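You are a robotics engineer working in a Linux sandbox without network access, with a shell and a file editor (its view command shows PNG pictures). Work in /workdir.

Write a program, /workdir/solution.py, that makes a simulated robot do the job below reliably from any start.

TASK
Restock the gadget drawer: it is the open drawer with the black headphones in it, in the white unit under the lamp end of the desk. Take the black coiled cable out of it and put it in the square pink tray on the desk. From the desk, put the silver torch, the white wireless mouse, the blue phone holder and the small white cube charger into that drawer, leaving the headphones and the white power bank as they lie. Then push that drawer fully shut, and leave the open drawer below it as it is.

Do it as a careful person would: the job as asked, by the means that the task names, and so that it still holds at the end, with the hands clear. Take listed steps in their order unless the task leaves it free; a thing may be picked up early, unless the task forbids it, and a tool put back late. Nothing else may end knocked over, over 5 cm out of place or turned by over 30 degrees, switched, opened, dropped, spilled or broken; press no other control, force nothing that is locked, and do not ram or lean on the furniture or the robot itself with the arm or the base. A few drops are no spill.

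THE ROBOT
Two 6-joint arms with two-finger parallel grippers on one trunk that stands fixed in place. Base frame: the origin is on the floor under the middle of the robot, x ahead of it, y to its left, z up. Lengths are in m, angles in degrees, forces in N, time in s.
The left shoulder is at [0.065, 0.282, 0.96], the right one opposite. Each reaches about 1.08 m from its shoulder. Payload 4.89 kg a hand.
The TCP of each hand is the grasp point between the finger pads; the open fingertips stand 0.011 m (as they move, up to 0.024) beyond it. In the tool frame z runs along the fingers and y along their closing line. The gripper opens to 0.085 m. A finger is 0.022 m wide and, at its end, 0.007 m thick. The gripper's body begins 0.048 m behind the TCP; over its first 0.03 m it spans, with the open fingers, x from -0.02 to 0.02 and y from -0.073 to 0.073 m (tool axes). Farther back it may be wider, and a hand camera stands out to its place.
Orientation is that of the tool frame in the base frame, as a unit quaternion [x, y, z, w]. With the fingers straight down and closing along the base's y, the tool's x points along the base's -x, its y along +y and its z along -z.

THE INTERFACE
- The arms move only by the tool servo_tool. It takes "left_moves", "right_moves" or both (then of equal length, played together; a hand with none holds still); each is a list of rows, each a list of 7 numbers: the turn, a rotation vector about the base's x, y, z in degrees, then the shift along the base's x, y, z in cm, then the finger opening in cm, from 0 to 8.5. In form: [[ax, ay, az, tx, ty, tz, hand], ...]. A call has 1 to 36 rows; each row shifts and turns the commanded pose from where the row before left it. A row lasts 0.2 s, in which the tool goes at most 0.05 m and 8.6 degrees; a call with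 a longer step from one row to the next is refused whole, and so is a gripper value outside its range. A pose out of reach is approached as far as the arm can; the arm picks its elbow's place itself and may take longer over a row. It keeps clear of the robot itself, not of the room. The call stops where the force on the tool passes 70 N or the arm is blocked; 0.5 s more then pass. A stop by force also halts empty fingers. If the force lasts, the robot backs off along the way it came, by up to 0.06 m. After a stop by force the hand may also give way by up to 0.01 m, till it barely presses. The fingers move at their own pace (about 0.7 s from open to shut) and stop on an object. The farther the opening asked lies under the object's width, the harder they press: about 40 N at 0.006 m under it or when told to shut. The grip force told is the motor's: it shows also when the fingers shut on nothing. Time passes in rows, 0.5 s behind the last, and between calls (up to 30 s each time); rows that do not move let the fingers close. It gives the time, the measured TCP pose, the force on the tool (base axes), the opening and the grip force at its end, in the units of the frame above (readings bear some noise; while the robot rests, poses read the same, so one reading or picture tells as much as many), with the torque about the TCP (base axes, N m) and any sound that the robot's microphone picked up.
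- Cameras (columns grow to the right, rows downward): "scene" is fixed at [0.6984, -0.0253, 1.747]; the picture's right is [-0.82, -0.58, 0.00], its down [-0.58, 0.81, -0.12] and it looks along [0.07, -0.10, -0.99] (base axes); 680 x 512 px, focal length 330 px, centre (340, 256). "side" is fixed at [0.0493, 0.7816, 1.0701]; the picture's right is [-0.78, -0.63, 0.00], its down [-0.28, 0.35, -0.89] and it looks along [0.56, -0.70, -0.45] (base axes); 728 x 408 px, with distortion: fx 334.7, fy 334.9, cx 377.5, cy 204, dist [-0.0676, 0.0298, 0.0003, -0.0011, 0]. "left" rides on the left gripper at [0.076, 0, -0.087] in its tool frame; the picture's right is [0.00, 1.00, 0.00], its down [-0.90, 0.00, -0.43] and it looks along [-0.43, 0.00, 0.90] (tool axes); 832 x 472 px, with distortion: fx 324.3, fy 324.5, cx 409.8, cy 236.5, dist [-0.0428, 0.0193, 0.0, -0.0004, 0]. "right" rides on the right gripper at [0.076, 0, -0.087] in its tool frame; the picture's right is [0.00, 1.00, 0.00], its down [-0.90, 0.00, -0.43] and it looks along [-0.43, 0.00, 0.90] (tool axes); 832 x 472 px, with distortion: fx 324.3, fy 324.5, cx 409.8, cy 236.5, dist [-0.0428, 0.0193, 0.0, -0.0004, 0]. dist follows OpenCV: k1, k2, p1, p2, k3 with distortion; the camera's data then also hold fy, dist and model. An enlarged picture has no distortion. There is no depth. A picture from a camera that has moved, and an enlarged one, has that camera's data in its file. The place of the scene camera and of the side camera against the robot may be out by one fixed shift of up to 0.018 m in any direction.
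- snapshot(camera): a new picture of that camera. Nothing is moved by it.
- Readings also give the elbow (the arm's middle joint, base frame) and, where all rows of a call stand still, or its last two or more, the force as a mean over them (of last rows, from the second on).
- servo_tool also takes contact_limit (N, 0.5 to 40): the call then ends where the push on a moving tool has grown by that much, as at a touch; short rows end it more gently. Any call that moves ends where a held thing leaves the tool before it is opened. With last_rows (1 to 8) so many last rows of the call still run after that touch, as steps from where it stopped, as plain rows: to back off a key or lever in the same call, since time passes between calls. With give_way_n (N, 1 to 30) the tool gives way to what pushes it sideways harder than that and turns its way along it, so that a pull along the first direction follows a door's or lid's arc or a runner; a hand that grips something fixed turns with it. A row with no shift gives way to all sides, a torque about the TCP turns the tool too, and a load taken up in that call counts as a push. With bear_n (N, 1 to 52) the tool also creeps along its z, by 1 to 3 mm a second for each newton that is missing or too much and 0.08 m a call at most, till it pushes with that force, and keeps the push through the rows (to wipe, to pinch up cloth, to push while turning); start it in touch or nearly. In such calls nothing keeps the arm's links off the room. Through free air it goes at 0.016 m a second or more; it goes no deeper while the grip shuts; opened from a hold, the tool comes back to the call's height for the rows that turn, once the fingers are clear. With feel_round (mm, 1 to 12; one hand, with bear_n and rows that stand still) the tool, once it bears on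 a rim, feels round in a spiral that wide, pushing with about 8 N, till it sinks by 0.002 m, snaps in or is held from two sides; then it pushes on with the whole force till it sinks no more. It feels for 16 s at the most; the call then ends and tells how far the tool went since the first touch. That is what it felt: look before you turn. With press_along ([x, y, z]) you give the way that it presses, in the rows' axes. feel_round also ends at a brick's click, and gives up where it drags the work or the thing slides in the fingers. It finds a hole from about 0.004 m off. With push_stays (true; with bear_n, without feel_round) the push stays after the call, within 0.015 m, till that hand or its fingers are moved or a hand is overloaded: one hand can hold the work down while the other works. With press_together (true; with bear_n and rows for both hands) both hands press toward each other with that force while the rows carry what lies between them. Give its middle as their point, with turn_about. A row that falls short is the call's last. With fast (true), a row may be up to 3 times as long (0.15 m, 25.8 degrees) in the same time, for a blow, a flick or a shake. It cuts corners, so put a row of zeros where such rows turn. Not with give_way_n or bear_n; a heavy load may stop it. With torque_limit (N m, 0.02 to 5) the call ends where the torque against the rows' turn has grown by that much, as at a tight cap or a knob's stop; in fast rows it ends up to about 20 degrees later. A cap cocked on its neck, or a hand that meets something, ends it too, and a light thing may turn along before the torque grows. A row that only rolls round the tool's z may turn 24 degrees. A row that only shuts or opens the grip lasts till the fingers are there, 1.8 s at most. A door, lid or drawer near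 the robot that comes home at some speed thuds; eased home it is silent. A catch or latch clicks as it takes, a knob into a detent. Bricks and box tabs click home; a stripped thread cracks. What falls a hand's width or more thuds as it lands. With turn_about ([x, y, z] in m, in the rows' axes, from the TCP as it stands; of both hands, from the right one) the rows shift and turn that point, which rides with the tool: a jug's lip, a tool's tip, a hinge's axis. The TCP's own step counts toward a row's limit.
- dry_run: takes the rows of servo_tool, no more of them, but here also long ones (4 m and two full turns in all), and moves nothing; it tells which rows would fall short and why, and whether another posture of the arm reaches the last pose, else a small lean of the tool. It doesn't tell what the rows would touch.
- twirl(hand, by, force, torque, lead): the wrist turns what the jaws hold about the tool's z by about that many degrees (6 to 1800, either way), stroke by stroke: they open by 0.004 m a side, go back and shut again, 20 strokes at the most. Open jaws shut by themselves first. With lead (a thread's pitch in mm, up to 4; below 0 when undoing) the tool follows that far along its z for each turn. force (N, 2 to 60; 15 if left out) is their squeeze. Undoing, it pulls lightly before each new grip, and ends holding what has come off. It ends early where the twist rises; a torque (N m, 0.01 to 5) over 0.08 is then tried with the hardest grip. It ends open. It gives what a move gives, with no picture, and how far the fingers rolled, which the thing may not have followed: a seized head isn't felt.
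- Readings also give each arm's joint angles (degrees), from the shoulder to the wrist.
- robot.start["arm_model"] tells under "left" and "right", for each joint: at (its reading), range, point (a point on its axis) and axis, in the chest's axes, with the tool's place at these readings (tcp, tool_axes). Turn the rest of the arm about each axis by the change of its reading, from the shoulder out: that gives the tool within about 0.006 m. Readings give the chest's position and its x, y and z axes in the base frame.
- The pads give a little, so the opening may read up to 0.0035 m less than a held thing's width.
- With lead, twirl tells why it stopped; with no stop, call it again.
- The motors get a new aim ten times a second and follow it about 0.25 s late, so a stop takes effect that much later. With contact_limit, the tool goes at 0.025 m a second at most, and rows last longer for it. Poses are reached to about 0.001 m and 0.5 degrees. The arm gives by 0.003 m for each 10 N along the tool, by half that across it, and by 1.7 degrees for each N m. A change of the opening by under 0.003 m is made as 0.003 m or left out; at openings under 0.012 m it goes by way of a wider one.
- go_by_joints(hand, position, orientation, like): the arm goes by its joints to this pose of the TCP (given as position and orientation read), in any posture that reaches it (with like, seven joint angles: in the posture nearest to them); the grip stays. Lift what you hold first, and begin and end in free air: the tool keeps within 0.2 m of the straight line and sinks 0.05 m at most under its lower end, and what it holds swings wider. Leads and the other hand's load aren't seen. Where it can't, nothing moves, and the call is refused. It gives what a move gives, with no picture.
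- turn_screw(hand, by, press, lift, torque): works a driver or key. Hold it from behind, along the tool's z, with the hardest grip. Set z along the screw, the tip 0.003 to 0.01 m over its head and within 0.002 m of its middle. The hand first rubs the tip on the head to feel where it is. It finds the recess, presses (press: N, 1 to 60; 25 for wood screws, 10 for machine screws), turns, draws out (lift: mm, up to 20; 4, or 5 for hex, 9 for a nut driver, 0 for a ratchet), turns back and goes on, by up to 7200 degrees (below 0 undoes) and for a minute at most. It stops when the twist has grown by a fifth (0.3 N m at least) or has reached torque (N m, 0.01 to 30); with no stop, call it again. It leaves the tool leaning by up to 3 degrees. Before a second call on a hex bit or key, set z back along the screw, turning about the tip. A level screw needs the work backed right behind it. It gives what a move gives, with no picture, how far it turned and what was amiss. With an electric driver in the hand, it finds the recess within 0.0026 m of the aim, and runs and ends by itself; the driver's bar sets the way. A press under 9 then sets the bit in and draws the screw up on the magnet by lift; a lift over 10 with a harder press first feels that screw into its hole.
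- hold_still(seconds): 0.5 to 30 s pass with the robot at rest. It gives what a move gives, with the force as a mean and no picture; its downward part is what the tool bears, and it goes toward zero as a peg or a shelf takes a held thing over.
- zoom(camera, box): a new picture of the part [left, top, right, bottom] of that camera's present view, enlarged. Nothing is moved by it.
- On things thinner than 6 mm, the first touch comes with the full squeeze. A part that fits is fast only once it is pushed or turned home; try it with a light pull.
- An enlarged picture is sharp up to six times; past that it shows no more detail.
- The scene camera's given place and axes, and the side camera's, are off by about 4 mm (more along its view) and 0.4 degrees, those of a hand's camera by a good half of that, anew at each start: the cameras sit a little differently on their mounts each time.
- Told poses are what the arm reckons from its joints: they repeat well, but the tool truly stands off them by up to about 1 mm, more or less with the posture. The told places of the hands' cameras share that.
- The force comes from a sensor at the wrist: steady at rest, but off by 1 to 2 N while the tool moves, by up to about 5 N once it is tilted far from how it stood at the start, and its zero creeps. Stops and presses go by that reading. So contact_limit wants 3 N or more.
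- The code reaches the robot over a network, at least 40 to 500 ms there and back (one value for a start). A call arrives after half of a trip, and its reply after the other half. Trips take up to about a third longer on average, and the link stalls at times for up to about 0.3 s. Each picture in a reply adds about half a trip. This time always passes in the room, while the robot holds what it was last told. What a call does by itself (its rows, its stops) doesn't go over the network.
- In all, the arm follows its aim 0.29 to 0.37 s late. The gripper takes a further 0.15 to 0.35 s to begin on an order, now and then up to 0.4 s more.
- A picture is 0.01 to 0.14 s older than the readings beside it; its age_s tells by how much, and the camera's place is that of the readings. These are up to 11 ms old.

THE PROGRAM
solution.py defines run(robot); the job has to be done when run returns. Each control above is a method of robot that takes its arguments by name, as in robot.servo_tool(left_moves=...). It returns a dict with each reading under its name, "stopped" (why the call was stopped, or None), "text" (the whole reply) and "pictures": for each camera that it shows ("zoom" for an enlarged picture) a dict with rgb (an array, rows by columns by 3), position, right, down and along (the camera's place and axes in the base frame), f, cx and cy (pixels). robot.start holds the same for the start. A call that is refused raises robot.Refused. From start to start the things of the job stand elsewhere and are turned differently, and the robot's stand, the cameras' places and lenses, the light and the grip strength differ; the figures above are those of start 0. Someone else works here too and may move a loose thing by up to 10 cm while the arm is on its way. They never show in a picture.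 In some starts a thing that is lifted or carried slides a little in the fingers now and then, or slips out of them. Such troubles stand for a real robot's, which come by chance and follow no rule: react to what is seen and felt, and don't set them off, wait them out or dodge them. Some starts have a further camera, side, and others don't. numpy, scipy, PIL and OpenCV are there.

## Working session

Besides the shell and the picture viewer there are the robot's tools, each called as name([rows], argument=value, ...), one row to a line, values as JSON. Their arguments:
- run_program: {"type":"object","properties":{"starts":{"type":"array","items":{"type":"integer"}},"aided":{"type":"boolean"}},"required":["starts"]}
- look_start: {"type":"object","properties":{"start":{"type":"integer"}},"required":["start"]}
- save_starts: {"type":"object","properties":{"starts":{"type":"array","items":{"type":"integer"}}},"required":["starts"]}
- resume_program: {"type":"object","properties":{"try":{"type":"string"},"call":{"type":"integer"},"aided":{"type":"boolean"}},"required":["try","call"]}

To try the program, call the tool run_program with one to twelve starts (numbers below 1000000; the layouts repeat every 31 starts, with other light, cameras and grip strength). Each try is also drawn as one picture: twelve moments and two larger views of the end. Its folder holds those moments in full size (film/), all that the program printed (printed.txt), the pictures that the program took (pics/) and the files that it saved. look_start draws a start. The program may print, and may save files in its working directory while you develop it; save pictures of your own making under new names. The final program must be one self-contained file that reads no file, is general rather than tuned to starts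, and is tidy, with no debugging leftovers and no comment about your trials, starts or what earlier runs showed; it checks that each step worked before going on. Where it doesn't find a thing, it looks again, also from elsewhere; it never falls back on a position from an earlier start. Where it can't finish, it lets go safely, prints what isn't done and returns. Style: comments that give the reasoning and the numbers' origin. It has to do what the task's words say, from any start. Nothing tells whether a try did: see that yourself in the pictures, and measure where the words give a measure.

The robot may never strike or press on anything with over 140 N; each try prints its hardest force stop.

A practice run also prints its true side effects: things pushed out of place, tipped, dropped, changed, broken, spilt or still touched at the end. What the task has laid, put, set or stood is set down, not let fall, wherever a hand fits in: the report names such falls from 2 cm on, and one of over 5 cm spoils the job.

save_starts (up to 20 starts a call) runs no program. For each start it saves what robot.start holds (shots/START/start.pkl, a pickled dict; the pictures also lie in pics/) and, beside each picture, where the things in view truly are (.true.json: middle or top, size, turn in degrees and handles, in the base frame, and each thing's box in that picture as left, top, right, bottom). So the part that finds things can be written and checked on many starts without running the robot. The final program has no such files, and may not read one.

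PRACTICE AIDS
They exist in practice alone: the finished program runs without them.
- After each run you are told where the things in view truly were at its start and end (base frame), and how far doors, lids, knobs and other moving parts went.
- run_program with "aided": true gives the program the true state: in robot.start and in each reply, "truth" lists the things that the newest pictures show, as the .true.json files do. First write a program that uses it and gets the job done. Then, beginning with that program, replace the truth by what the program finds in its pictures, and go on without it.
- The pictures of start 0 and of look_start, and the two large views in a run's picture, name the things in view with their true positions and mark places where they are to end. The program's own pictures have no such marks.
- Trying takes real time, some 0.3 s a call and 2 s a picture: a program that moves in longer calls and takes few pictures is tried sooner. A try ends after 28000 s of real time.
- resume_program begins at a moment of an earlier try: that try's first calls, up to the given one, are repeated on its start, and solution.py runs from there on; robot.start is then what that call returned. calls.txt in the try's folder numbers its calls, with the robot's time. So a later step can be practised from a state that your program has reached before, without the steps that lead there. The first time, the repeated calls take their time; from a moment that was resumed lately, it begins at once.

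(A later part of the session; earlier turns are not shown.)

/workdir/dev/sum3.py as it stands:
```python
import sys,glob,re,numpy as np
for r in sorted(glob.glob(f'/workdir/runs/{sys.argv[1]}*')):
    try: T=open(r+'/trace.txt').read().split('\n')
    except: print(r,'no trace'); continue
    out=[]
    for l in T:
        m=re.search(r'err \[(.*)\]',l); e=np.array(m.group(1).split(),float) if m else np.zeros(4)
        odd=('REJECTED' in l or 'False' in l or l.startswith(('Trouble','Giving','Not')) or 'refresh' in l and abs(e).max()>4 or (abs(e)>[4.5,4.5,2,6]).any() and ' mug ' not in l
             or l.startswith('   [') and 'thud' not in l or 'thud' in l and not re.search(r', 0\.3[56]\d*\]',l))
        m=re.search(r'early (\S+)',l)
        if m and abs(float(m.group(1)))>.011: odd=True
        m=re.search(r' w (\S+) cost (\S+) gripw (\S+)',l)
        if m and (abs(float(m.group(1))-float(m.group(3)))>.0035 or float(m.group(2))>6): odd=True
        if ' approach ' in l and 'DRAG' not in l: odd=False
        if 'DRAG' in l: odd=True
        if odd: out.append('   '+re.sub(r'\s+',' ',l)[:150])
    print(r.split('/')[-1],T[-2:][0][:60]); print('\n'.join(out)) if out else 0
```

View /workdir/runs/026_start99/film.png

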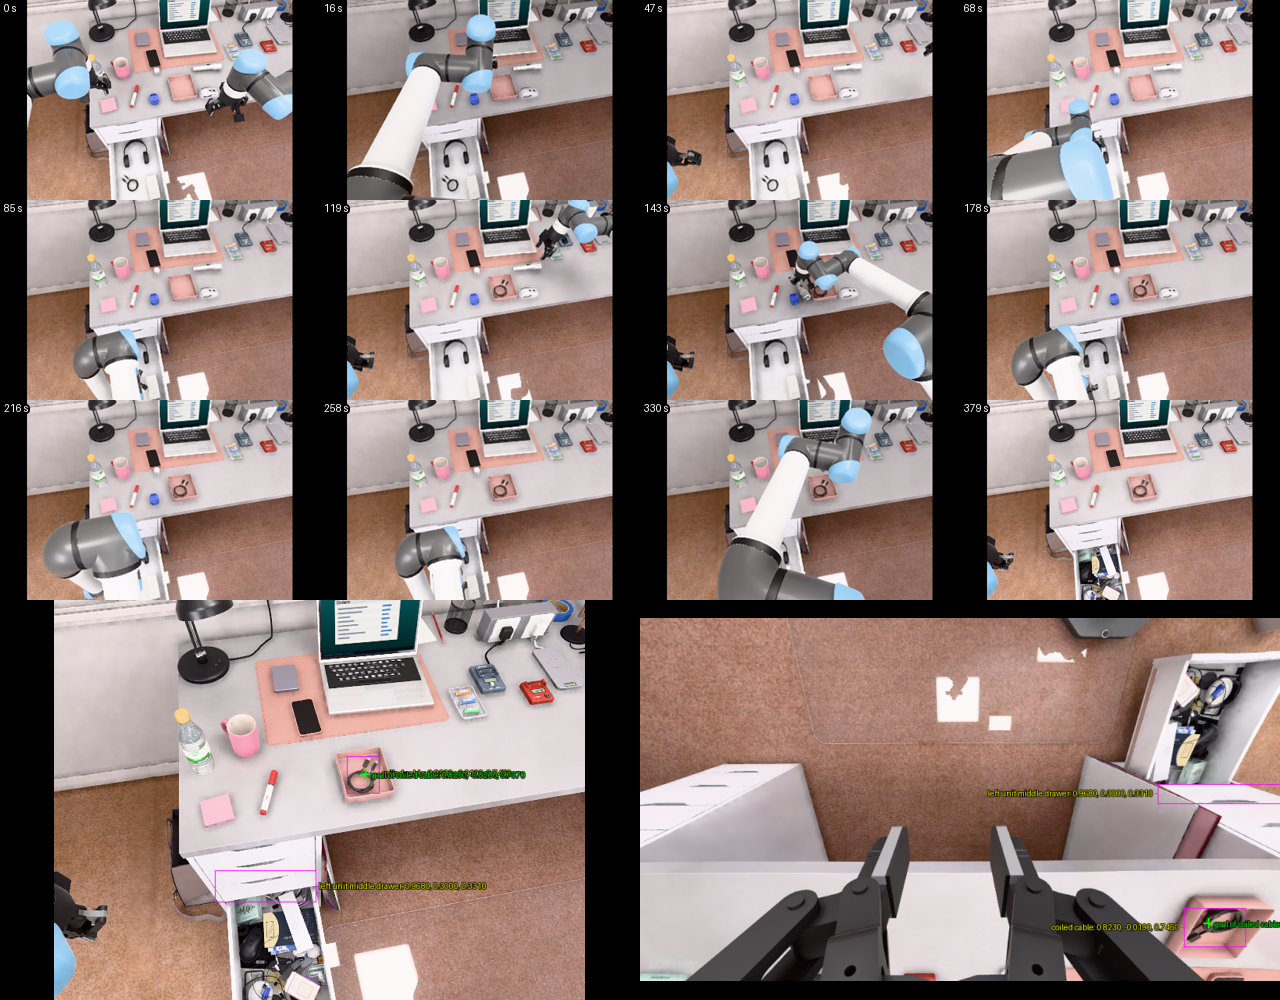

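```bash
cd /workdir/dev; export OMP_NUM_THREADS=1; sed -n 1,25p t_plan.py | cut -c1-260; for s in ".15 .15" ".3 .2" ".2 .2"; do EDGE=.002 TURN=3 python3 fz.py 15 16 $s; done
```

```text
import sys,time; sys.path.insert(0,'/workdir/dev')
import pickle, numpy; numpy.set_printoptions(suppress=True,linewidth=200)
for f in ('p1_core','p2a','p2b','p2c','p3_plan','p4_job'): exec(open(f'/workdir/dev/{f}.py').read())
from u import truth, off
N={CABLE:'coiled cable',TORCH:'torch',MOUSE:'white wireless mouse',HOLDER:'blue phone holder',CHARGER:'small white charger',TRAY:'pink tray',MUG:'mug',BOTTLE:'water bottle'}
def make(s,o=None):
    class R: start=pickle.load(open(f'/workdir/shots/{s}/start.pkl','rb'))
    job=Job(R); room=job.room
    T=truth(s); o0=off(s); o=o0 if o is None else o; o4=np.r_[o,0]
    room.drawer=np.array([.34,.25,DRAWER_Z,0])+o4; room.desk=np.array([.74,.25,DESK_Z,0])+o4
    for k,n in N.items():
        t=T.get(n) or {'centre':np.array(truth(0)[n]['centre'])+o0,'yaw':-90}
        room.poses[k]=np.array([*(t['centre']+o-o0)[:2],DRAWER_Z if k==CABLE else DESK_Z,t['yaw']+(90 if k==TRAY else 0)])
    room.poses[HEADPHONES]=np.array([.70,.25,DRAWER_Z,0])+o4; room.poses[POWER_BANK]=np.array([.47,.17,DRAWER_Z,3])+o4
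    w=HeightMap()
    w.add(np.array([.87,.19,0,-20])+o4,rectangle(-.07,.07,-.012,.012),DESK_Z+.03)
    w.add(np.array([.84,.33,0,8])+o4,rectangle(-.04,.04,-.04,.04),DESK_Z+.03)
    w.add(np.array([1.085,-.45,0,0])+o4,rectangle(-.04,.04,-.06,.06),DESK_Z+.03)
    w.add(np.array([1.02,0,0,0])+o4,rectangle(0,.4,-.35,.2),DESK_Z+.004)
    room.clutter=w.height>DESK_Z+.01
    return job
def play(job,tag):
    room=job.room
    for name in (CABLE,)+GADGETS:
        for hop in range(3):
15 OK 165 calls 17s
      slip mouse [ 0.826 -0.236  0.734 28.812]
      Trouble: the white wireless mouse slipped out of the fingers
      moved mouse [ 0.897 -0.248  0.734 26.309]
      moved mouse [ 0.964 -0.195  0.734 28.166]
      moved mouse [ 1.008 -0.192  0.734 26.606]
      moved mouse [ 0.992 -0.258  0.734 27.365]
      moved mouse [ 0.911 -0.219  0.734 28.565]
      moved mouse [ 0.898 -0.269  0.734 25.911]
      Trouble: the white wireless mouse is not seen twice in one place
      moved holder [ 0.827 -0.013  0.734 18.502]
      moved holder [ 0.759 -0.011  0.734 21.42 ]
      moved charger [  0.757  -0.001   0.734 104.325]
      moved charger [  0.709  -0.076   0.734 106.557]
      moved charger [ 0.728 -0.104  0.734 96.535]
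      The drawer is restocked and shut.
      left: {} desk [0.69 0.2 ]
good 1 of 1 cpu 17
15 OK 165 calls 16s
      slip mouse [ 0.826 -0.236  0.734 28.812]
      Trouble: the white wireless mouse slipped out of the fingers
      moved mouse [ 0.897 -0.248  0.734 26.309]
      moved mouse [ 0.964 -0.195  0.734 28.166]
      moved mouse [ 1.008 -0.192  0.734 26.606]
      moved mouse [ 0.992 -0.258  0.734 27.365]
      moved mouse [ 0.911 -0.219  0.734 28.565]
      moved mouse [ 0.898 -0.269  0.734 25.911]
      Trouble: the white wireless mouse is not seen twice in one place
      moved holder [ 0.827 -0.013  0.734 18.502]
      moved holder [ 0.759 -0.011  0.734 21.42 ]
      moved charger [  0.757  -0.001   0.734 104.325]
      moved charger [  0.709  -0.076   0.734 106.557]
      moved charger [ 0.728 -0.104  0.734 96.535]
      The drawer is restocked and shut.
      left: {} desk [0.69 0.2 ]
good 1 of 1 cpu 17
15 OK 165 calls 19s
      slip mouse [ 0.826 -0.236  0.734 28.812]
      Trouble: the white wireless mouse slipped out of the fingers
      moved mouse [ 0.897 -0.248  0.734 26.309]
      moved mouse [ 0.964 -0.195  0.734 28.166]
      moved mouse [ 1.008 -0.192  0.734 26.606]
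      moved mouse [ 0.992 -0.258  0.734 27.365]
      moved mouse [ 0.911 -0.219  0.734 28.565]
      moved mouse [ 0.898 -0.269  0.734 25.911]
      Trouble: the white wireless mouse is not seen twice in one place
      moved holder [ 0.827 -0.013  0.734 18.502]
      moved holder [ 0.759 -0.011  0.734 21.42 ]
      moved charger [  0.757  -0.001   0.734 104.325]
      moved charger [  0.709  -0.076   0.734 106.557]
      moved charger [ 0.728 -0.104  0.734 96.535]
      The drawer is restocked and shut.
      left: {} desk [0.69 0.2 ]
good 1 of 1 cpu 19
```

```bash
cd /workdir/dev; export OMP_NUM_THREADS=1; for s in ".1 .1" ".2 .1" ".1 .15"; do EDGE=.002 TURN=3 python3 fz.py 15 16 $s | grep -v "moved\|slip" | head -8; done; (EDGE=.002 TURN=3 nohup python3 fz.py 31 131 .15 .08 > /tmp/fzA.txt 2>&1 &); (EDGE=.004 TURN=3 nohup python3 fz.py 131 231 .15 .08 > /tmp/fzB.txt 2>&1 &) ; sleep 1
```

```text
15 OK 149 calls 17s
      Trouble: the white wireless mouse is not seen twice in one place
      The drawer is restocked and shut.
      left: {} desk [0.69 0.2 ]
good 1 of 1 cpu 17
15 OK 149 calls 17s
      Trouble: the white wireless mouse is not seen twice in one place
      The drawer is restocked and shut.
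      left: {} desk [0.69 0.2 ]
good 1 of 1 cpu 17
15 OK 165 calls 18s
      Trouble: the white wireless mouse is not seen twice in one place
      The drawer is restocked and shut.
      left: {} desk [0.69 0.2 ]
good 1 of 1 cpu 18
```

run_program(starts=[105,106,107,108,109,110,111,112,113,114,115,116], aided=true)

```text
start 105: the program ran to its end; ended at 375 s after 182 calls; force stops 0; side effects: none; picture: runs/027_start105/film.png
truly, at the start (base frame, m): coiled cable middle [0.374, 0.239, 0.294], turned -139.0 degrees; pink tray top [0.825, -0.12, 0.737], turned -90.0 degrees; torch middle [0.756, -0.565, 0.756], turned -129.0 degrees; inside of the left unit middle drawer top [0.575, 0.2, 0.287], turned -90.0 degrees; white wireless mouse middle [0.778, -0.378, 0.751], turned 21.0 degrees; blue phone holder middle [0.79, 0.049, 0.745], turned 109.0 degrees; small white charger middle [0.929, 0.056, 0.747], turned 163.0 degrees; left unit middle drawer middle [0.558, 0.2, 0.331], slid to 0.41 (shut 0.0, open 0.42); sticky notes middle [0.79, 0.28, 0.739], turned -82.0 degrees; wireless mouse scroll wheel middle [0.803, -0.369, 0.756], turned to 0.0 degrees (shut 0.0, open 360.0); lid middle [0.94, 0.31, 0.944], turned -90.0 degrees; marker pen middle [0.82, 0.14, 0.743], turned -20.0 degrees; water bottle middle [0.94, 0.31, 0.84], turned -90.0 degrees; pink tray middle [0.825, -0.12, 0.749], turned -90.0 degrees
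truly, at the end (base frame, m): coiled cable middle [0.819, -0.121, 0.745], turned -32.0 degrees; pink tray top [0.825, -0.12, 0.737], turned -90.0 degrees; torch middle [0.851, 0.264, 0.309], turned 0.0 degrees; white wireless mouse middle [0.956, 0.196, 0.304], turned 179.0 degrees; blue phone holder middle [0.837, 0.198, 0.298], turned 0.0 degrees; small white charger middle [0.945, 0.126, 0.3], turned -180.0 degrees; left unit middle drawer middle [0.968, 0.2, 0.331], slid to -0.0 (shut 0.0, open 0.42)
truly, parts that move: left unit middle drawer slides from 0 (shut) to 420 (open) mm: 410 at the start, -0 to 410 on the way, -0 at the end; wireless mouse scroll wheel turns from 0 (shut) to 360 (open) degrees: 0 at the start, 0 to 0 on the way, -0 at the end; tester key slides from 0 (shut) to 2 (open) mm: -0 at the start, -0 to -0 on the way, -0 at the end; battery charger switch slides from 0 (shut) to 12 (open) mm: 0 at the start, 0 to 0 on the way, 0 at the end; left unit second drawer slides from 0 (shut) to 420 (open) mm: 401.3 at the start, 401.3 to 401.3 on the way, 401.3 at the end; waste bin bail turns from 0 (shut) to 120 (open) degrees: -0 at the start, -0 to -0 on the way, -0 at the end; left unit top drawer slides from 0 (shut) to 420 (open) mm: 0 at the start, 0 to 0 on the way, 0 at the end; left unit fourth drawer slides from 0 (shut) to 420 (open) mm: 0 at the start, 0 to 0 on the way, 0 at the end
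The drawer is restocked and shut.

start 106: the program ran to its end; ended at 385 s after 182 calls; force stops 0; side effects: none; picture: runs/027_start106/film.png
truly, at the start (base frame, m): coiled cable middle [0.462, 0.387, 0.294], turned -91.0 degrees; pink tray top [0.925, -0.02, 0.737], turned -90.0 degrees; torch middle [0.927, -0.426, 0.756], turned 93.0 degrees; inside of the left unit middle drawer top [0.675, 0.3, 0.287], turned -90.0 degrees; white wireless mouse middle [0.894, -0.256, 0.751], turned 36.0 degrees; blue phone holder middle [0.927, 0.116, 0.745], turned 47.0 degrees; small white charger middle [0.989, 0.316, 0.747], turned -75.0 degrees; left unit middle drawer middle [0.658, 0.3, 0.331], slid to 0.41 (shut 0.0, open 0.42); lid middle [1.04, 0.41, 0.944], turned -90.0 degrees; sticky notes middle [0.89, 0.38, 0.739], turned -82.0 degrees; water bottle middle [1.04, 0.41, 0.84], turned -90.0 degrees; marker pen middle [0.92, 0.24, 0.743], turned -20.0 degrees; pink tray middle [0.925, -0.02, 0.749], turned -90.0 degrees; wireless mouse scroll wheel middle [0.916, -0.24, 0.756], turned to 0.0 degrees (shut 0.0, open 360.0)
truly, at the end (base frame, m): coiled cable middle [0.933, -0.009, 0.745], turned 177.0 degrees; pink tray top [0.925, -0.02, 0.737], turned -90.0 degrees; torch middle [0.937, 0.365, 0.309], turned 0.0 degrees; white wireless mouse middle [1.055, 0.299, 0.304], turned 0.0 degrees; blue phone holder middle [0.935, 0.305, 0.298], turned 93.0 degrees; small white charger middle [1.062, 0.185, 0.3], turned 180.0 degrees; left unit middle drawer middle [1.068, 0.3, 0.331], slid to 0.0 (shut 0.0, open 0.42)
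truly, parts that move: left unit middle drawer slides from 0 (shut) to 420 (open) mm: 410 at the start, -0 to 410 on the way, 0 at the end; wireless mouse scroll wheel turns from 0 (shut) to 360 (open) degrees: 0 at the start, 0 to 0 on the way, -0 at the end; tester key slides from 0 (shut) to 2 (open) mm: -0 at the start, -0 to -0 on the way, -0 at the end; battery charger switch slides from 0 (shut) to 12 (open) mm: 0 at the start, 0 to 0 on the way, 0 at the end; left unit second drawer slides from 0 (shut) to 420 (open) mm: 401.3 at the start, 401.3 to 401.3 on the way, 401.3 at the end; waste bin bail turns from 0 (shut) to 120 (open) degrees: -0 at the start, -0 to -0 on the way, -0 at the end; left unit top drawer slides from 0 (shut) to 420 (open) mm: 0 at the start, 0 to 0 on the way, 0 at the end; left unit fourth drawer slides from 0 (shut) to 420 (open) mm: 0 at the start, 0 to 0 on the way, 0 at the end
The drawer is restocked and shut.

start 107: the program ran to its end; ended at 323 s after 162 calls; force stops 0; side effects: none; picture: runs/027_start107/film.png
truly, at the start (base frame, m): coiled cable middle [0.463, 0.367, 0.294], turned 32.0 degrees; pink tray top [0.825, -0.02, 0.737], turned -90.0 degrees; torch middle [0.837, -0.464, 0.756], turned -33.0 degrees; inside of the left unit middle drawer top [0.575, 0.3, 0.287], turned -90.0 degrees; white wireless mouse middle [0.782, -0.188, 0.751], turned 67.0 degrees; blue phone holder middle [0.819, 0.157, 0.745], turned -41.0 degrees; small white charger middle [0.712, 0.262, 0.747], turned -126.0 degrees; left unit middle drawer middle [0.558, 0.3, 0.331], slid to 0.41 (shut 0.0, open 0.42); lid middle [0.94, 0.41, 0.944], turned -90.0 degrees; sticky notes middle [0.79, 0.38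, 0.739], turned -82.0 degrees; water bottle middle [0.94, 0.41, 0.84], turned -90.0 degrees; marker pen middle [0.82, 0.24, 0.743], turned -20.0 degrees; wireless mouse scroll wheel middle [0.792, -0.163, 0.756], turned to 0.0 degrees (shut 0.0, open 360.0); pink tray middle [0.825, -0.02, 0.749], turned -90.0 degrees; mug middle [1.0, 0.3, 0.781], turned 50.0 degrees
truly, at the end (base frame, m): coiled cable middle [0.815, -0.011, 0.745], turned 10.0 degrees; pink tray top [0.825, -0.02, 0.737], turned -90.0 degrees; torch middle [0.839, 0.367, 0.309], turned 0.0 degrees; white wireless mouse middle [0.948, 0.296, 0.304], turned 178.0 degrees; blue phone holder middle [0.833, 0.305, 0.298], turned -90.0 degrees; small white charger middle [0.937, 0.226, 0.3], turned -1.0 degrees; left unit middle drawer middle [0.968, 0.3, 0.331], slid to 0.0 (shut 0.0, open 0.42)
truly, parts that move: left unit middle drawer slides from 0 (shut) to 420 (open) mm: 410 at the start, -0 to 410 on the way, 0 at the end; wireless mouse scroll wheel turns from 0 (shut) to 360 (open) degrees: 0 at the start, 0 to 0 on the way, 0 at the end; tester key slides from 0 (shut) to 2 (open) mm: -0 at the start, -0 to -0 on the way, -0 at the end; battery charger switch slides from 0 (shut) to 12 (open) mm: 0 at the start, 0 to 0 on the way, 0 at the end; left unit second drawer slides from 0 (shut) to 420 (open) mm: 401.3 at the start, 401.3 to 401.3 on the way, 401.3 at the end; lavalier microphone box lid turns from 0 (shut) to 170 (open) degrees: -0 at the start, -0 to -0 on the way, -0 at the end; waste bin bail turns from 0 (shut) to 120 (open) degrees: -0 at the start, -0 to -0 on the way, -0 at the end; left unit top drawer slides from 0 (shut) to 420 (open) mm: 0 at the start, 0 to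 0 on the way, 0 at the end
The drawer is restocked and shut.

start 108: the program ran to its end; ended at 435 s after 204 calls; force stops 0; side effects: none; picture: runs/027_start108/film.png
truly, at the start (base frame, m): coiled cable middle [0.424, 0.295, 0.294], turned -147.0 degrees; pink tray top [0.825, -0.12, 0.737], turned -90.0 degrees; torch middle [0.798, -0.293, 0.756], turned 35.0 degrees; inside of the left unit middle drawer top [0.575, 0.2, 0.287], turned -90.0 degrees; white wireless mouse middle [0.722, -0.454, 0.751], turned 80.0 degrees; blue phone holder middle [0.752, 0.023, 0.745], turned 20.0 degrees; small white charger middle [0.713, -0.067, 0.747], turned 106.0 degrees; left unit middle drawer middle [0.558, 0.2, 0.331], slid to 0.41 (shut 0.0, open 0.42); pink tray middle [0.825, -0.12, 0.749], turned -90.0 degrees; sticky notes middle [0.79, 0.28, 0.739], turned -82.0 degrees; lid middle [0.94, 0.31, 0.944], turned -90.0 degrees; wireless mouse scroll wheel middle [0.727, -0.428, 0.756], turned to 0.0 degrees (shut 0.0, open 360.0); marker pen middle [0.82, 0.14, 0.743], turned -20.0 degrees
truly, at the end (base frame, m): coiled cable middle [0.831, -0.107, 0.745], turned 158.0 degrees; pink tray top [0.825, -0.12, 0.737], turned -90.0 degrees; torch middle [0.859, 0.266, 0.309], turned -1.0 degrees; white wireless mouse middle [0.949, 0.183, 0.304], turned -89.0 degrees; blue phone holder middle [0.84, 0.206, 0.298], turned 0.0 degrees; small white charger middle [0.963, 0.091, 0.3], turned -90.0 degrees; left unit middle drawer middle [0.968, 0.2, 0.331], slid to 0.0 (shut 0.0, open 0.42)
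truly, parts that move: left unit middle drawer slides from 0 (shut) to 420 (open) mm: 410 at the start, -0 to 410 on the way, 0 at the end; wireless mouse scroll wheel turns from 0 (shut) to 360 (open) degrees: 0 at the start, 0 to 0 on the way, 0 at the end; tester key slides from 0 (shut) to 2 (open) mm: -0 at the start, -0 to -0 on the way, -0 at the end; battery charger switch slides from 0 (shut) to 12 (open) mm: 0 at the start, 0 to 0 on the way, 0 at the end; left unit second drawer slides from 0 (shut) to 420 (open) mm: 401.3 at the start, 401.3 to 401.3 on the way, 401.3 at the end; waste bin bail turns from 0 (shut) to 120 (open) degrees: -0 at the start, -0 to -0 on the way, -0 at the end; left unit top drawer slides from 0 (shut) to 420 (open) mm: 0 at the start, 0 to 0 on the way, 0 at the end; left unit fourth drawer slides from 0 (shut) to 420 (open) mm: 0 at the start, 0 to 0 on the way, 0 at the end
The drawer is restocked and shut.

start 109: the program ran to its end; ended at 406 s after 195 calls; force stops 0; side effects: none; picture: runs/027_start109/film.png
truly, at the start (base frame, m): coiled cable middle [0.5, 0.339, 0.294], turned -38.0 degrees; pink tray top [0.875, -0.02, 0.737], turned -90.0 degrees; torch middle [0.941, -0.227, 0.756], turned -49.0 degrees; inside of the left unit middle drawer top [0.625, 0.3, 0.287], turned -90.0 degrees; white wireless mouse middle [0.791, -0.185, 0.751], turned -43.0 degrees; blue phone holder middle [0.761, 0.086, 0.745], turned 86.0 degrees; small white charger middle [0.837, 0.124, 0.747], turned -23.0 degrees; left unit middle drawer middle [0.608, 0.3, 0.331], slid to 0.41 (shut 0.0, open 0.42); sticky notes middle [0.84, 0.38, 0.739], turned -82.0 degrees; wireless mouse scroll wheel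 middle [0.811, -0.204, 0.756], turned to 0.0 degrees (shut 0.0, open 360.0); lid middle [0.99, 0.41, 0.944], turned -90.0 degrees; marker pen middle [0.87, 0.24, 0.743], turned -20.0 degrees
truly, at the end (base frame, m): coiled cable middle [0.881, -0.025, 0.745], turned 148.0 degrees; pink tray top [0.875, -0.02, 0.737], turned -90.0 degrees; torch middle [0.921, 0.367, 0.309], turned -1.0 degrees; white wireless mouse middle [0.993, 0.281, 0.304], turned -90.0 degrees; blue phone holder middle [0.887, 0.32, 0.298], turned -88.0 degrees; small white charger middle [1.007, 0.194, 0.3], turned -90.0 degrees; left unit middle drawer middle [1.018, 0.3, 0.331], slid to 0.0 (shut 0.0, open 0.42)
truly, parts that move: left unit middle drawer slides from 0 (shut) to 420 (open) mm: 410 at the start, -0 to 410 on the way, 0 at the end; wireless mouse scroll wheel turns from 0 (shut) to 360 (open) degrees: 0 at the start, 0 to 0 on the way, 0 at the end; tester key slides from 0 (shut) to 2 (open) mm: -0 at the start, -0 to -0 on the way, -0 at the end; battery charger switch slides from 0 (shut) to 12 (open) mm: 0 at the start, 0 to 0 on the way, 0 at the end; left unit second drawer slides from 0 (shut) to 420 (open) mm: 401.3 at the start, 401.3 to 401.3 on the way, 401.3 at the end; waste bin bail turns from 0 (shut) to 120 (open) degrees: -0 at the start, -0 to -0 on the way, -0 at the end; left unit top drawer slides from 0 (shut) to 420 (open) mm: 0 at the start, 0 to 0 on the way, 0 at the end; left unit fourth drawer slides from 0 (shut) to 420 (open) mm: 0 at the start, 0 to 0 on the way, 0 at the end
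Trouble: the fingers did not close on the white wireless mouse as they should
The drawer is restocked and shut.

start 110: the program ran to its end; ended at 412 s after 196 calls; force stops 0; side effects: none; picture: runs/027_start110/film.png
truly, at the start (base frame, m): coiled cable middle [0.419, 0.317, 0.294], turned -153.0 degrees; pink tray top [0.875, -0.07, 0.737], turned -90.0 degrees; torch middle [0.879, -0.472, 0.756], turned -30.0 degrees; inside of the left unit middle drawer top [0.625, 0.25, 0.287], turned -90.0 degrees; white wireless mouse middle [0.778, -0.235, 0.751], turned 75.0 degrees; blue phone holder middle [0.786, 0.085, 0.745], turned -10.0 degrees; small white charger middle [0.948, 0.116, 0.747], turned -97.0 degrees; left unit middle drawer middle [0.608, 0.25, 0.331], slid to 0.41 (shut 0.0, open 0.42); sticky notes middle [0.84, 0.33, 0.739], turned -82.0 degrees; lid middle [0.99, 0.36, 0.944], turned -90.0 degrees; marker pen middle [0.87, 0.19, 0.743], turned -20.0 degrees; water bottle middle [0.99, 0.36, 0.84], turned -90.0 degrees; wireless mouse scroll wheel middle [0.785, -0.209, 0.756], turned to 0.0 degrees (shut 0.0, open 360.0); mug middle [1.05, 0.25, 0.781], turned 50.0 degrees; pink tray middle [0.875, -0.07, 0.749], turned -90.0 degrees; highlighter middle [0.88, 0.18, 0.581], turned 5.0 degrees
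truly, at the end (base frame, m): coiled cable middle [0.869, -0.066, 0.745], turned -30.0 degrees; pink tray top [0.875, -0.07, 0.737], turned -90.0 degrees; torch middle [0.888, 0.317, 0.309], turned 0.0 degrees; white wireless mouse middle [1.011, 0.249, 0.304], turned 177.0 degrees; blue phone holder middle [0.884, 0.256, 0.298], turned -90.0 degrees; small white charger middle [1.005, 0.142, 0.3], turned -91.0 degrees; left unit middle drawer middle [1.018, 0.25, 0.331], slid to -0.0 (shut 0.0, open 0.42)
truly, parts that move: left unit middle drawer slides from 0 (shut) to 420 (open) mm: 410 at the start, -0 to 410 on the way, -0 at the end; wireless mouse scroll wheel turns from 0 (shut) to 360 (open) degrees: 0 at the start, 0 to 0 on the way, 0 at the end; tester key slides from 0 (shut) to 2 (open) mm: -0 at the start, -0 to -0 on the way, -0 at the end; battery charger switch slides from 0 (shut) to 12 (open) mm: 0 at the start, 0 to 0 on the way, 0 at the end; left unit second drawer slides from 0 (shut) to 420 (open) mm: 401.3 at the start, 401.3 to 401.3 on the way, 401.3 at the end; waste bin bail turns from 0 (shut) to 120 (open) degrees: -0 at the start, -0 to -0 on the way, -0 at the end; left unit top drawer slides from 0 (shut) to 420 (open) mm: 0 at the start, 0 to 0 on the way, 0 at the end; left unit fourth drawer slides from 0 (shut) to 420 (open) mm: 0 at the start, 0 to 0 on the way, 0 at the end
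Trouble: the silver torch slipped out of the fingers
The drawer is restocked and shut.

start 111: the program ran to its end; ended at 391 s after 182 calls; force stops 0; side effects: none; picture: runs/027_start111/film.png
truly, at the start (base frame, m): coiled cable middle [0.47, 0.28, 0.294], turned -40.0 degrees; pink tray top [0.875, -0.12, 0.737], turned -90.0 degrees; torch middle [0.946, -0.382, 0.756], turned 67.0 degrees; inside of the left unit middle drawer top [0.625, 0.2, 0.287], turned -90.0 degrees; white wireless mouse middle [0.789, -0.393, 0.751], turned 147.0 degrees; blue phone holder middle [0.779, 0.004, 0.745], turned 57.0 degrees; small white charger middle [0.93, 0.047, 0.747], turned 136.0 degrees; left unit middle drawer middle [0.608, 0.2, 0.331], slid to 0.41 (shut 0.0, open 0.42); wireless mouse scroll wheel middle [0.767, -0.378, 0.756], turned to 0.0 degrees (shut 0.0, open 360.0); sticky notes middle [0.84, 0.28, 0.739], turned -82.0 degrees; lid middle [0.99, 0.31, 0.944], turned -90.0 degrees; pink tray middle [0.875, -0.12, 0.749], turned -90.0 degrees; marker pen middle [0.87, 0.14, 0.743], turned -20.0 degrees; water bottle middle [0.99, 0.31, 0.84], turned -90.0 degrees; mug middle [1.05, 0.2, 0.781], turned 50.0 degrees
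truly, at the end (base frame, m): coiled cable middle [0.879, -0.117, 0.745], turned 154.0 degrees; pink tray top [0.875, -0.12, 0.737], turned -90.0 degrees; torch middle [0.904, 0.26, 0.309], turned -1.0 degrees; white wireless mouse middle [1.015, 0.194, 0.304], turned 0.0 degrees; blue phone holder middle [0.891, 0.199, 0.298], turned -90.0 degrees; small white charger middle [0.997, 0.127, 0.3], turned 180.0 degrees; left unit middle drawer middle [1.018, 0.2, 0.331], slid to -0.0 (shut 0.0, open 0.42)
truly, parts that move: left unit middle drawer slides from 0 (shut) to 420 (open) mm: 410 at the start, -0 to 410 on the way, -0 at the end; wireless mouse scroll wheel turns from 0 (shut) to 360 (open) degrees: 0 at the start, 0 to 0 on the way, 0 at the end; tester key slides from 0 (shut) to 2 (open) mm: -0 at the start, -0 to -0 on the way, -0 at the end; battery charger switch slides from 0 (shut) to 12 (open) mm: 0 at the start, 0 to 0 on the way, 0 at the end; left unit second drawer slides from 0 (shut) to 420 (open) mm: 401.3 at the start, 401.3 to 401.3 on the way, 401.3 at the end; lavalier microphone box lid turns from 0 (shut) to 170 (open) degrees: -0 at the start, -0 to -0 on the way, -0 at the end; waste bin bail turns from 0 (shut) to 120 (open) degrees: -0 at the start, -0 to -0 on the way, -0 at the end; left unit top drawer slides from 0 (shut) to 420 (open) mm: 0 at the start, 0 to 0 on the way, 0 at the end
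The drawer is restocked and shut.

start 112: the program ran to its end; ended at 334 s after 163 calls; force stops 0; side effects: none; picture: runs/027_start112/film.png
truly, at the start (base frame, m): coiled cable middle [0.441, 0.325, 0.294], turned 25.0 degrees; pink tray top [0.875, -0.02, 0.737], turned -90.0 degrees; torch middle [0.84, -0.445, 0.756], turned 169.0 degrees; inside of the left unit middle drawer top [0.625, 0.3, 0.287], turned -90.0 degrees; white wireless mouse middle [0.815, -0.15, 0.751], turned -90.0 degrees; blue phone holder middle [0.859, 0.111, 0.745], turned 90.0 degrees; small white charger middle [0.934, 0.093, 0.747], turned -157.0 degrees; left unit middle drawer middle [0.608, 0.3, 0.331], slid to 0.41 (shut 0.0, open 0.42); wireless mouse scroll wheel middle [0.815, -0.177, 0.756], turned to 0.0 degrees (shut 0.0, open 360.0); lid middle [0.99, 0.41, 0.944], turned -90.0 degrees; sticky notes middle [0.84, 0.38, 0.739], turned -82.0 degrees; pink tray middle [0.875, -0.02, 0.749], turned -90.0 degrees; water bottle middle [0.99, 0.41, 0.84], turned -90.0 degrees; marker pen middle [0.87, 0.24, 0.743], turned -20.0 degrees
truly, at the end (base frame, m): coiled cable middle [0.881, -0.022, 0.745], turned 143.0 degrees; pink tray top [0.875, -0.02, 0.737], turned -90.0 degrees; torch middle [0.89, 0.366, 0.309], turned 0.0 degrees; white wireless mouse middle [1.006, 0.297, 0.304], turned -1.0 degrees; blue phone holder middle [0.888, 0.306, 0.298], turned -91.0 degrees; small white charger middle [0.996, 0.226, 0.3], turned 180.0 degrees; left unit middle drawer middle [1.018, 0.3, 0.331], slid to -0.0 (shut 0.0, open 0.42)
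truly, parts that move: left unit middle drawer slides from 0 (shut) to 420 (open) mm: 410 at the start, -0 to 410 on the way, -0 at the end; wireless mouse scroll wheel turns from 0 (shut) to 360 (open) degrees: 0 at the start, 0 to 0 on the way, 0 at the end; tester key slides from 0 (shut) to 2 (open) mm: -0 at the start, -0 to -0 on the way, -0 at the end; battery charger switch slides from 0 (shut) to 12 (open) mm: 0 at the start, 0 to 0 on the way, 0 at the end; left unit second drawer slides from 0 (shut) to 420 (open) mm: 401.3 at the start, 401.3 to 401.3 on the way, 401.3 at the end; waste bin bail turns from 0 (shut) to 120 (open) degrees: -0 at the start, -0 to -0 on the way, -0 at the end; lavalier microphone box lid turns from 0 (shut) to 170 (open) degrees: -0 at the start, -0 to -0 on the way, -0 at the end; left unit top drawer slides from 0 (shut) to 420 (open) mm: 0 at the start, 0 to 0 on the way, 0 at the end
The drawer is restocked and shut.

start 113: the program ran to its end; ended at 396 s after 194 calls; force stops 0; side effects: none; picture: runs/027_start113/film.png
truly, at the start (base frame, m): coiled cable middle [0.482, 0.295, 0.294], turned 125.0 degrees; pink tray top [0.825, -0.07, 0.737], turned -90.0 degrees; torch middle [0.865, -0.53, 0.756], turned -33.0 degrees; inside of the left unit middle drawer top [0.575, 0.25, 0.287], turned -90.0 degrees; white wireless mouse middle [0.738, -0.221, 0.751], turned -82.0 degrees; blue phone holder middle [0.726, 0.097, 0.745], turned 167.0 degrees; small white charger middle [0.823, 0.095, 0.747], turned -29.0 degrees; left unit middle drawer middle [0.558, 0.25, 0.331], slid to 0.41 (shut 0.0, open 0.42); lid middle [0.94, 0.36, 0.944], turned -90.0 degrees; sticky notes middle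 [0.79, 0.33, 0.739], turned -82.0 degrees; wireless mouse scroll wheel middle [0.742, -0.248, 0.756], turned to 0.0 degrees (shut 0.0, open 360.0); marker pen middle [0.82, 0.19, 0.743], turned -20.0 degrees; water bottle middle [0.94, 0.36, 0.84], turned -90.0 degrees; pink tray middle [0.825, -0.07, 0.749], turned -90.0 degrees
truly, at the end (base frame, m): coiled cable middle [0.827, -0.068, 0.745], turned -146.0 degrees; pink tray top [0.825, -0.07, 0.737], turned -90.0 degrees; torch middle [0.852, 0.316, 0.309], turned 0.0 degrees; white wireless mouse middle [0.961, 0.25, 0.304], turned 0.0 degrees; blue phone holder middle [0.834, 0.254, 0.298], turned 91.0 degrees; small white charger middle [0.944, 0.178, 0.3], turned 0.0 degrees; left unit middle drawer middle [0.968, 0.25, 0.331], slid to -0.0 (shut 0.0, open 0.42)
truly, parts that move: left unit middle drawer slides from 0 (shut) to 420 (open) mm: 410 at the start, -0 to 410 on the way, -0 at the end; wireless mouse scroll wheel turns from 0 (shut) to 360 (open) degrees: 0 at the start, 0 to 0 on the way, 0 at the end; tester key slides from 0 (shut) to 2 (open) mm: -0 at the start, -0 to -0 on the way, -0 at the end; battery charger switch slides from 0 (shut) to 12 (open) mm: 0 at the start, 0 to 0 on the way, 0 at the end; left unit second drawer slides from 0 (shut) to 420 (open) mm: 401.3 at the start, 401.3 to 401.3 on the way, 401.3 at the end; waste bin bail turns from 0 (shut) to 120 (open) degrees: -0 at the start, -0 to -0 on the way, -0 at the end; left unit top drawer slides from 0 (shut) to 420 (open) mm: 0 at the start, 0 to 0 on the way, 0 at the end; left unit fourth drawer slides from 0 (shut) to 420 (open) mm: 0 at the start, 0 to 0 on the way, 0 at the end
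Trouble: the silver torch slipped out of the fingers
The drawer is restocked and shut.

start 114: the program ran to its end; ended at 611 s after 352 calls; force stops 0; side effects: desk mouse was dropped, not set down; headphones was to be left alone; white wireless mouse was let fall 51 cm into its place; picture: runs/027_start114/film.png
truly, at the start (base frame, m): coiled cable middle [0.485, 0.263, 0.294], turned -68.0 degrees; pink tray top [0.875, -0.12, 0.737], turned -90.0 degrees; torch middle [0.902, -0.537, 0.756], turned 22.0 degrees; inside of the left unit middle drawer top [0.625, 0.2, 0.287], turned -90.0 degrees; white wireless mouse middle [0.89, -0.343, 0.751], turned -119.0 degrees; blue phone holder middle [0.765, -0.005, 0.745], turned -45.0 degrees; small white charger middle [0.999, -0.011, 0.747], turned -155.0 degrees; left unit middle drawer middle [0.608, 0.2, 0.331], slid to 0.41 (shut 0.0, open 0.42); wireless mouse scroll wheel middle [0.877, -0.367, 0.756], turned to 0.0 degrees (shut 0.0, open 360.0); sticky notes middle [0.84, 0.28, 0.739], turned -82.0 degrees; pink tray middle [0.875, -0.12, 0.749], turned -90.0 degrees; marker pen middle [0.87, 0.14, 0.743], turned -20.0 degrees; lid middle [0.99, 0.31, 0.944], turned -90.0 degrees
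truly, at the end (base frame, m): coiled cable middle [0.877, -0.123, 0.745], turned 150.0 degrees; pink tray top [0.875, -0.12, 0.737], turned -90.0 degrees; torch middle [0.464, 0.264, 0.309], turned 179.0 degrees; inside of the left unit middle drawer top [0.625, 0.2, 0.287], turned -90.0 degrees; white wireless mouse middle [0.63, 0.239, 0.303], turned -10.0 degrees; blue phone holder middle [0.463, 0.205, 0.298], turned -90.0 degrees; small white charger middle [0.57, 0.137, 0.3], turned 90.0 degrees; left unit middle drawer middle [0.608, 0.2, 0.331], slid to 0.4096 (shut 0.0, open 0.42)
truly, parts that move: left unit middle drawer slides from 0 (shut) to 420 (open) mm: 410 at the start, 409.6 to 410 on the way, 409.6 at the end; wireless mouse scroll wheel turns from 0 (shut) to 360 (open) degrees: 0 at the start, -6.8 to 0 on the way, -6.8 at the end; tester key slides from 0 (shut) to 2 (open) mm: -0 at the start, -0 to -0 on the way, -0 at the end; battery charger switch slides from 0 (shut) to 12 (open) mm: 0 at the start, 0 to 0 on the way, 0 at the end; left unit second drawer slides from 0 (shut) to 420 (open) mm: 401.3 at the start, 401.3 to 401.3 on the way, 401.3 at the end; lavalier microphone box lid turns from 0 (shut) to 170 (open) degrees: -0 at the start, -0 to -0 on the way, -0 at the end; waste bin bail turns from 0 (shut) to 120 (open) degrees: -0 at the start, -0 to -0 on the way, -0 at the end; brown microphone carton lid turns from 0 (shut) to 170 (open) degrees: -0 at the start, -0 to -0 on the way, -0 at the end
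Trouble: the white wireless mouse slipped out of the fingers
Trouble: the white wireless mouse was not found
Trouble: the white wireless mouse was not found
Not done: the white wireless mouse is not in the drawer; the drawer is not shut

start 115: the program ran to its end; ended at 377 s after 185 calls; force stops 0; side effects: none; picture: runs/027_start115/film.png
truly, at the start (base frame, m): coiled cable middle [0.479, 0.346, 0.294], turned -160.0 degrees; pink tray top [0.875, -0.07, 0.737], turned -90.0 degrees; torch middle [0.83, -0.413, 0.756], turned -111.0 degrees; inside of the left unit middle drawer top [0.625, 0.25, 0.287], turned -90.0 degrees; white wireless mouse middle [0.787, -0.236, 0.751], turned 109.0 degrees; blue phone holder middle [0.782, 0.051, 0.745], turned -41.0 degrees; small white charger middle [0.986, -0.1, 0.747], turned -106.0 degrees; left unit middle drawer middle [0.608, 0.25, 0.331], slid to 0.41 (shut 0.0, open 0.42); wireless mouse scroll wheel middle [0.778, -0.211, 0.756], turned to 0.0 degrees (shut 0.0, open 360.0); sticky notes middle [0.84, 0.33, 0.739], turned -82.0 degrees
truly, at the end (base frame, m): coiled cable middle [0.869, -0.069, 0.745], turned -30.0 degrees; pink tray top [0.875, -0.07, 0.737], turned -90.0 degrees; torch middle [0.889, 0.31, 0.309], turned 0.0 degrees; white wireless mouse middle [1.03, 0.249, 0.304], turned 177.0 degrees; blue phone holder middle [0.889, 0.248, 0.298], turned 92.0 degrees; small white charger middle [0.996, 0.177, 0.3], turned 1.0 degrees; left unit middle drawer middle [1.018, 0.25, 0.331], slid to -0.0 (shut 0.0, open 0.42)
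truly, parts that move: left unit middle drawer slides from 0 (shut) to 420 (open) mm: 410 at the start, -0 to 410 on the way, -0 at the end; wireless mouse scroll wheel turns from 0 (shut) to 360 (open) degrees: 0 at the start, 0 to 0 on the way, -0 at the end; tester key slides from 0 (shut) to 2 (open) mm: -0 at the start, -0 to -0 on the way, -0 at the end; battery charger switch slides from 0 (shut) to 12 (open) mm: 0 at the start, 0 to 0 on the way, 0 at the end; left unit second drawer slides from 0 (shut) to 420 (open) mm: 401.3 at the start, 401.3 to 401.3 on the way, 401.3 at the end; lavalier microphone box lid turns from 0 (shut) to 170 (open) degrees: -0 at the start, -0 to -0 on the way, -0 at the end; waste bin bail turns from 0 (shut) to 120 (open) degrees: -0 at the start, -0 to -0 on the way, -0 at the end; left unit top drawer slides from 0 (shut) to 420 (open) mm: 0 at the start, 0 to 0 on the way, 0 at the end
The drawer is restocked and shut.

start 116: the program ran to its end; ended at 336 s after 161 calls; force stops 0; side effects: none; picture: runs/027_start116/film.png
truly, at the start (base frame, m): coiled cable middle [0.417, 0.358, 0.294], turned 62.0 degrees; pink tray top [0.825, -0.02, 0.737], turned -90.0 degrees; torch middle [0.811, -0.404, 0.756], turned -5.0 degrees; inside of the left unit middle drawer top [0.575, 0.3, 0.287], turned -90.0 degrees; white wireless mouse middle [0.765, -0.15, 0.751], turned -90.0 degrees; blue phone holder middle [0.791, 0.148, 0.745], turned 16.0 degrees; small white charger middle [0.908, 0.131, 0.747], turned -158.0 degrees; left unit middle drawer middle [0.558, 0.3, 0.331], slid to 0.41 (shut 0.0, open 0.42); wireless mouse scroll wheel middle [0.765, -0.177, 0.756], turned to 0.0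 degrees (shut 0.0, open 360.0); pink tray middle [0.825, -0.02, 0.749], turned -90.0 degrees; sticky notes middle [0.79, 0.38, 0.739], turned -82.0 degrees; marker pen middle [0.82, 0.24, 0.743], turned -20.0 degrees; lid middle [0.94, 0.41, 0.944], turned -90.0 degrees
truly, at the end (base frame, m): coiled cable middle [0.817, -0.023, 0.745], turned -26.0 degrees; pink tray top [0.825, -0.02, 0.737], turned -90.0 degrees; torch middle [0.834, 0.36, 0.309], turned -180.0 degrees; white wireless mouse middle [0.948, 0.302, 0.304], turned 1.0 degrees; blue phone holder middle [0.833, 0.299, 0.298], turned -90.0 degrees; small white charger middle [0.941, 0.228, 0.3], turned 180.0 degrees; left unit middle drawer middle [0.968, 0.3, 0.331], slid to -0.0 (shut 0.0, open 0.42)
truly, parts that move: left unit middle drawer slides from 0 (shut) to 420 (open) mm: 410 at the start, -0 to 410.1 on the way, -0 at the end; wireless mouse scroll wheel turns from 0 (shut) to 360 (open) degrees: 0 at the start, 0 to 0 on the way, -0 at the end; tester key slides from 0 (shut) to 2 (open) mm: -0 at the start, -0 to -0 on the way, -0 at the end; battery charger switch slides from 0 (shut) to 12 (open) mm: 0 at the start, 0 to 0 on the way, 0 at the end; left unit second drawer slides from 0 (shut) to 420 (open) mm: 401.3 at the start, 401.3 to 401.3 on the way, 401.3 at the end; lavalier microphone box lid turns from 0 (shut) to 170 (open) degrees: -0 at the start, -0 to -0 on the way, -0 at the end; waste bin bail turns from 0 (shut) to 120 (open) degrees: -0 at the start, -0 to -0 on the way, -0 at the end; left unit top drawer slides from 0 (shut) to 420 (open) mm: 0 at the start, 0 to 0 on the way, 0 at the end
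The drawer is restocked and shut.
```

```bash
cd /workdir; python3 dev/sum3.py 027 | cut -c1-170 | grep -v "survey mouse\|inspect mouse\|survey bottle"; grep -n -B6 -A6 "left the tool" runs/027_start114/trace.txt | cut -c1-200; grep -B5 -A3 "left the tool" runs/027_start114/servo.txt | cut -c1-170; ls runs/027_start114/pics | head -60 | tr '\n' ' '
```

```text
027_start105 The drawer is restocked and shut.
027_start106 The drawer is restocked and shut.
027_start107 The drawer is restocked and shut.
027_start108 The drawer is restocked and shut.
   [158] t=320.4 take charger right stance [ 0.711 -0.056 0.762] [107. -14. 0.] open 0.039 w 0.028 cost 7.0 gripw 0.0279
    release charger [ 0.538 0.092 0.287 270. ] early 0.0124
027_start109 The drawer is restocked and shut.
    note survey tray [ 0.874 -0.02 0.734 0. ] 0.46 REJECTED err [-0.5 0. 0. 0. ]
   Trouble: the fingers did not close on the white wireless mouse as they should
    note update holder [ 0.764 0.1 0.734 81.818] 0.39 ok err [ 2.5 14. 0. -4.2]
    note update charger [ 0.838 0.124 0.734 337.809] 0.42 REJECTED err [1.5 0.5 0. 0.8]
027_start110 The drawer is restocked and shut.
    [64] t=120.1 right at [0.8846, -0.3912, 0.8146] F [-0.1, 0.0, -1.1] w 0.0173 | stopped in row 5 (right hand): the held thing left the tool; the comma
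   Trouble: the silver torch slipped out of the fingers
   [132] t=255.5 take mouse left stance [ 0.78 -0.221 0.762] [-105. 21. 7.] open 0.084 w 0.06 cost 5.2 gripw 0.0557
    note refresh power bank [0.494 0.142 0.287 0.368] 0.45 REJECTED err [ 24. -27.5 0. -2.6]
027_start111 The drawer is restocked and shut.
027_start112 The drawer is restocked and shut.
027_start113 The drawer is restocked and shut.
    [83] t=156.0 left at [0.7534, 0.1004, 0.8151] F [-0.4, -0.4, 0.5] w 0.0172 | stopped in row 5 (left hand): the held thing left the tool; the commande
   Trouble: the silver torch slipped out of the fingers
027_start114 Not done: the white wireless mouse is not in the drawer; the
    [122] t=231.2 left at [0.5929, 0.1886, 0.815] F [-0.1, 0.3, 0.2] w 0.0473 | stopped in row 17 (left hand): the held thing left the tool; the commande
   Trouble: the white wireless mouse slipped out of the fingers
   Trouble: the white wireless mouse was not found
    note refresh headphones [ 0.718 0.22 0.287 -6.011] 0.25 REJECTED err [ 30.5 -11.5 0. 7. ]
    note update charger [ 0.985 -0.018 0.734 26.515] 0.53 ok err [ -14. -6.5 0. -178.5]
   [243] t=433.1 take charger left stance [ 0.976 -0.016 0.767] [ 25. 35. -14.] open 0.052 w 0.028 cost 11.4 gripw 0.028
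    note confirm charger [ 0.567 0.138 0.287 82.433] 0.40 ok err [-3. 1. 0. -7.6]
   Trouble: the white wireless mouse was not found
   Not done: the white wireless mouse is not in the drawer; the drawer is not shut
027_start115 The drawer is restocked and shut.
    note survey charger [ 0.986 -0.102 0.734 251.721] 0.49 REJECTED err [ 0. -2.5 0. -2.3]
    release mouse [ 0.602 0.249 0.287 180. ] early 0.0114
027_start116 The drawer is restocked and shut.
34-      release mouse [  0.816   0.059   0.734 100.   ] early 0.0001
35-      note confirm mouse [ 0.815  0.057  0.734 98.456] 0.75 ok err [ 0.  -0.5  0.  -0.5]
36-      note update mouse [ 0.815  0.056  0.734 98.45 ] 0.78 ok err [ 0.5 -1.5  0.  -0.5]
37-[117] t=219.8 still_there mouse True
38-[117] t=219.8 approach mouse left stance [0.816 0.052 0.756] [98.  0.  0.] open 0.084 w 0.06 cost 0.3 gripw 0.0853
39-[120] t=226.8 take mouse left stance [0.816 0.051 0.756] [99.  0.  0.] open 0.084 w 0.06 cost 0.3 gripw 0.0607
40:   [122] t=231.2 left at [0.5929, 0.1886, 0.815] F [-0.1, 0.3, 0.2] w 0.0473 | stopped in row 17 (left hand): the held thing left the tool; the commanded pose is now the meas ['heard: thud']
41-Trouble: the white wireless mouse slipped out of the fingers
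42-      note survey mouse [  0.628   0.224   0.287 157.952] 0.07 REJECTED err [  5.  -10.5  14.  178. ]
43-      note survey mouse [  1.072  -0.496   0.734 181.08 ] 0.06 REJECTED err [ 449.5 -729.5  461.  -158.9]
44-      note survey mouse [  0.654   0.203   0.287 175.418] 0.02 REJECTED err [  31.5  -30.8   14.  -164.6]
45-      note survey mouse [ 1.022 -0.722  0.734 84.106] -0.03 REJECTED err [ 399.  -955.5  461.   104.1]
46-      note survey mouse [  0.704   0.31    0.287 326.646] 0.20 REJECTED err [ 80.5  75.5  14.  -13.4]
114 217.4 left [0.8158, 0.0527, 0.8763] F [0.1, 0.9, -0.2] w 0.0853 0.0 ask 8.5 rows 20 
116 219.8 left [0.8161, 0.0516, 0.8099] F [-0.2, 0.1, 0.4] w 0.0853 0.1 ask 8.4 rows 4 
118 223.7 left [0.8158, 0.0511, 0.7562] F [-0.4, 0.3, 0.4] w 0.0853 0.1 ask 8.4 rows 15 
119 225.2 left [0.8159, 0.0511, 0.7565] F [0.0, 0.1, 0.9] w 0.0607 40.9 ask 4.7 rows 1 
120 226.8 left [0.816, 0.0576, 0.7865] F [-0.3, 0.1, -0.9] w 0.0607 41.1 ask 4.7 rows 4 
122 231.2 left [0.5929, 0.1886, 0.815] F [-0.1, 0.3, 0.2] w 0.0473 0.0 ask 4.7 rows 36 stopped in row 17 (left hand): the held thing left the tool; the comma
123 232.3 left [0.5931, 0.1886, 0.8438] F [0.0, 0.0, -0.2] w 0.0473 0.1 ask 4.7 rows 2 
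125 237.0 left [0.5795, 0.1991, 0.7199] F [0.5, 0.3, 0.6] w 0.0853 0.1 ask 8.5 rows 19 
128 239.2 left [0.5598, 0.1983, 0.5498] F [0.2, 0.3, 0.5] w 0.0853 0.1 ask 8.5 rows 6 
000_left.json 000_left.png 000_right.json 000_right.png 000_scene.json 000_scene.png 000_side.json 000_side.png 002_left.json 002_left.png 004_left.json 004_left.png 011_left.json 011_left.png 014_left.json 014_left.png 018_left.json 018_left.png 024_right.json 024_right.png 028_right.json 028_right.png 032_right.json 032_right.png 039_left.json 039_left.png 042_left.json 042_left.png 046_left.json 046_left.png 049_left.json 049_left.png 058_left.json 058_left.png 065_left.json 065_left.png 072_right.json 072_right.png 075_right.json 075_right.png 083_right.json 083_right.png 090_right.json 090_right.png 096_left.json 096_left.png 099_left.json 099_left.png 108_left.json 108_left.png 115_left.json 115_left.png 121_right.json 121_right.png 123_right.json 123_right.png 130_right.json 130_right.png 137_right.json 137_right.png 
```

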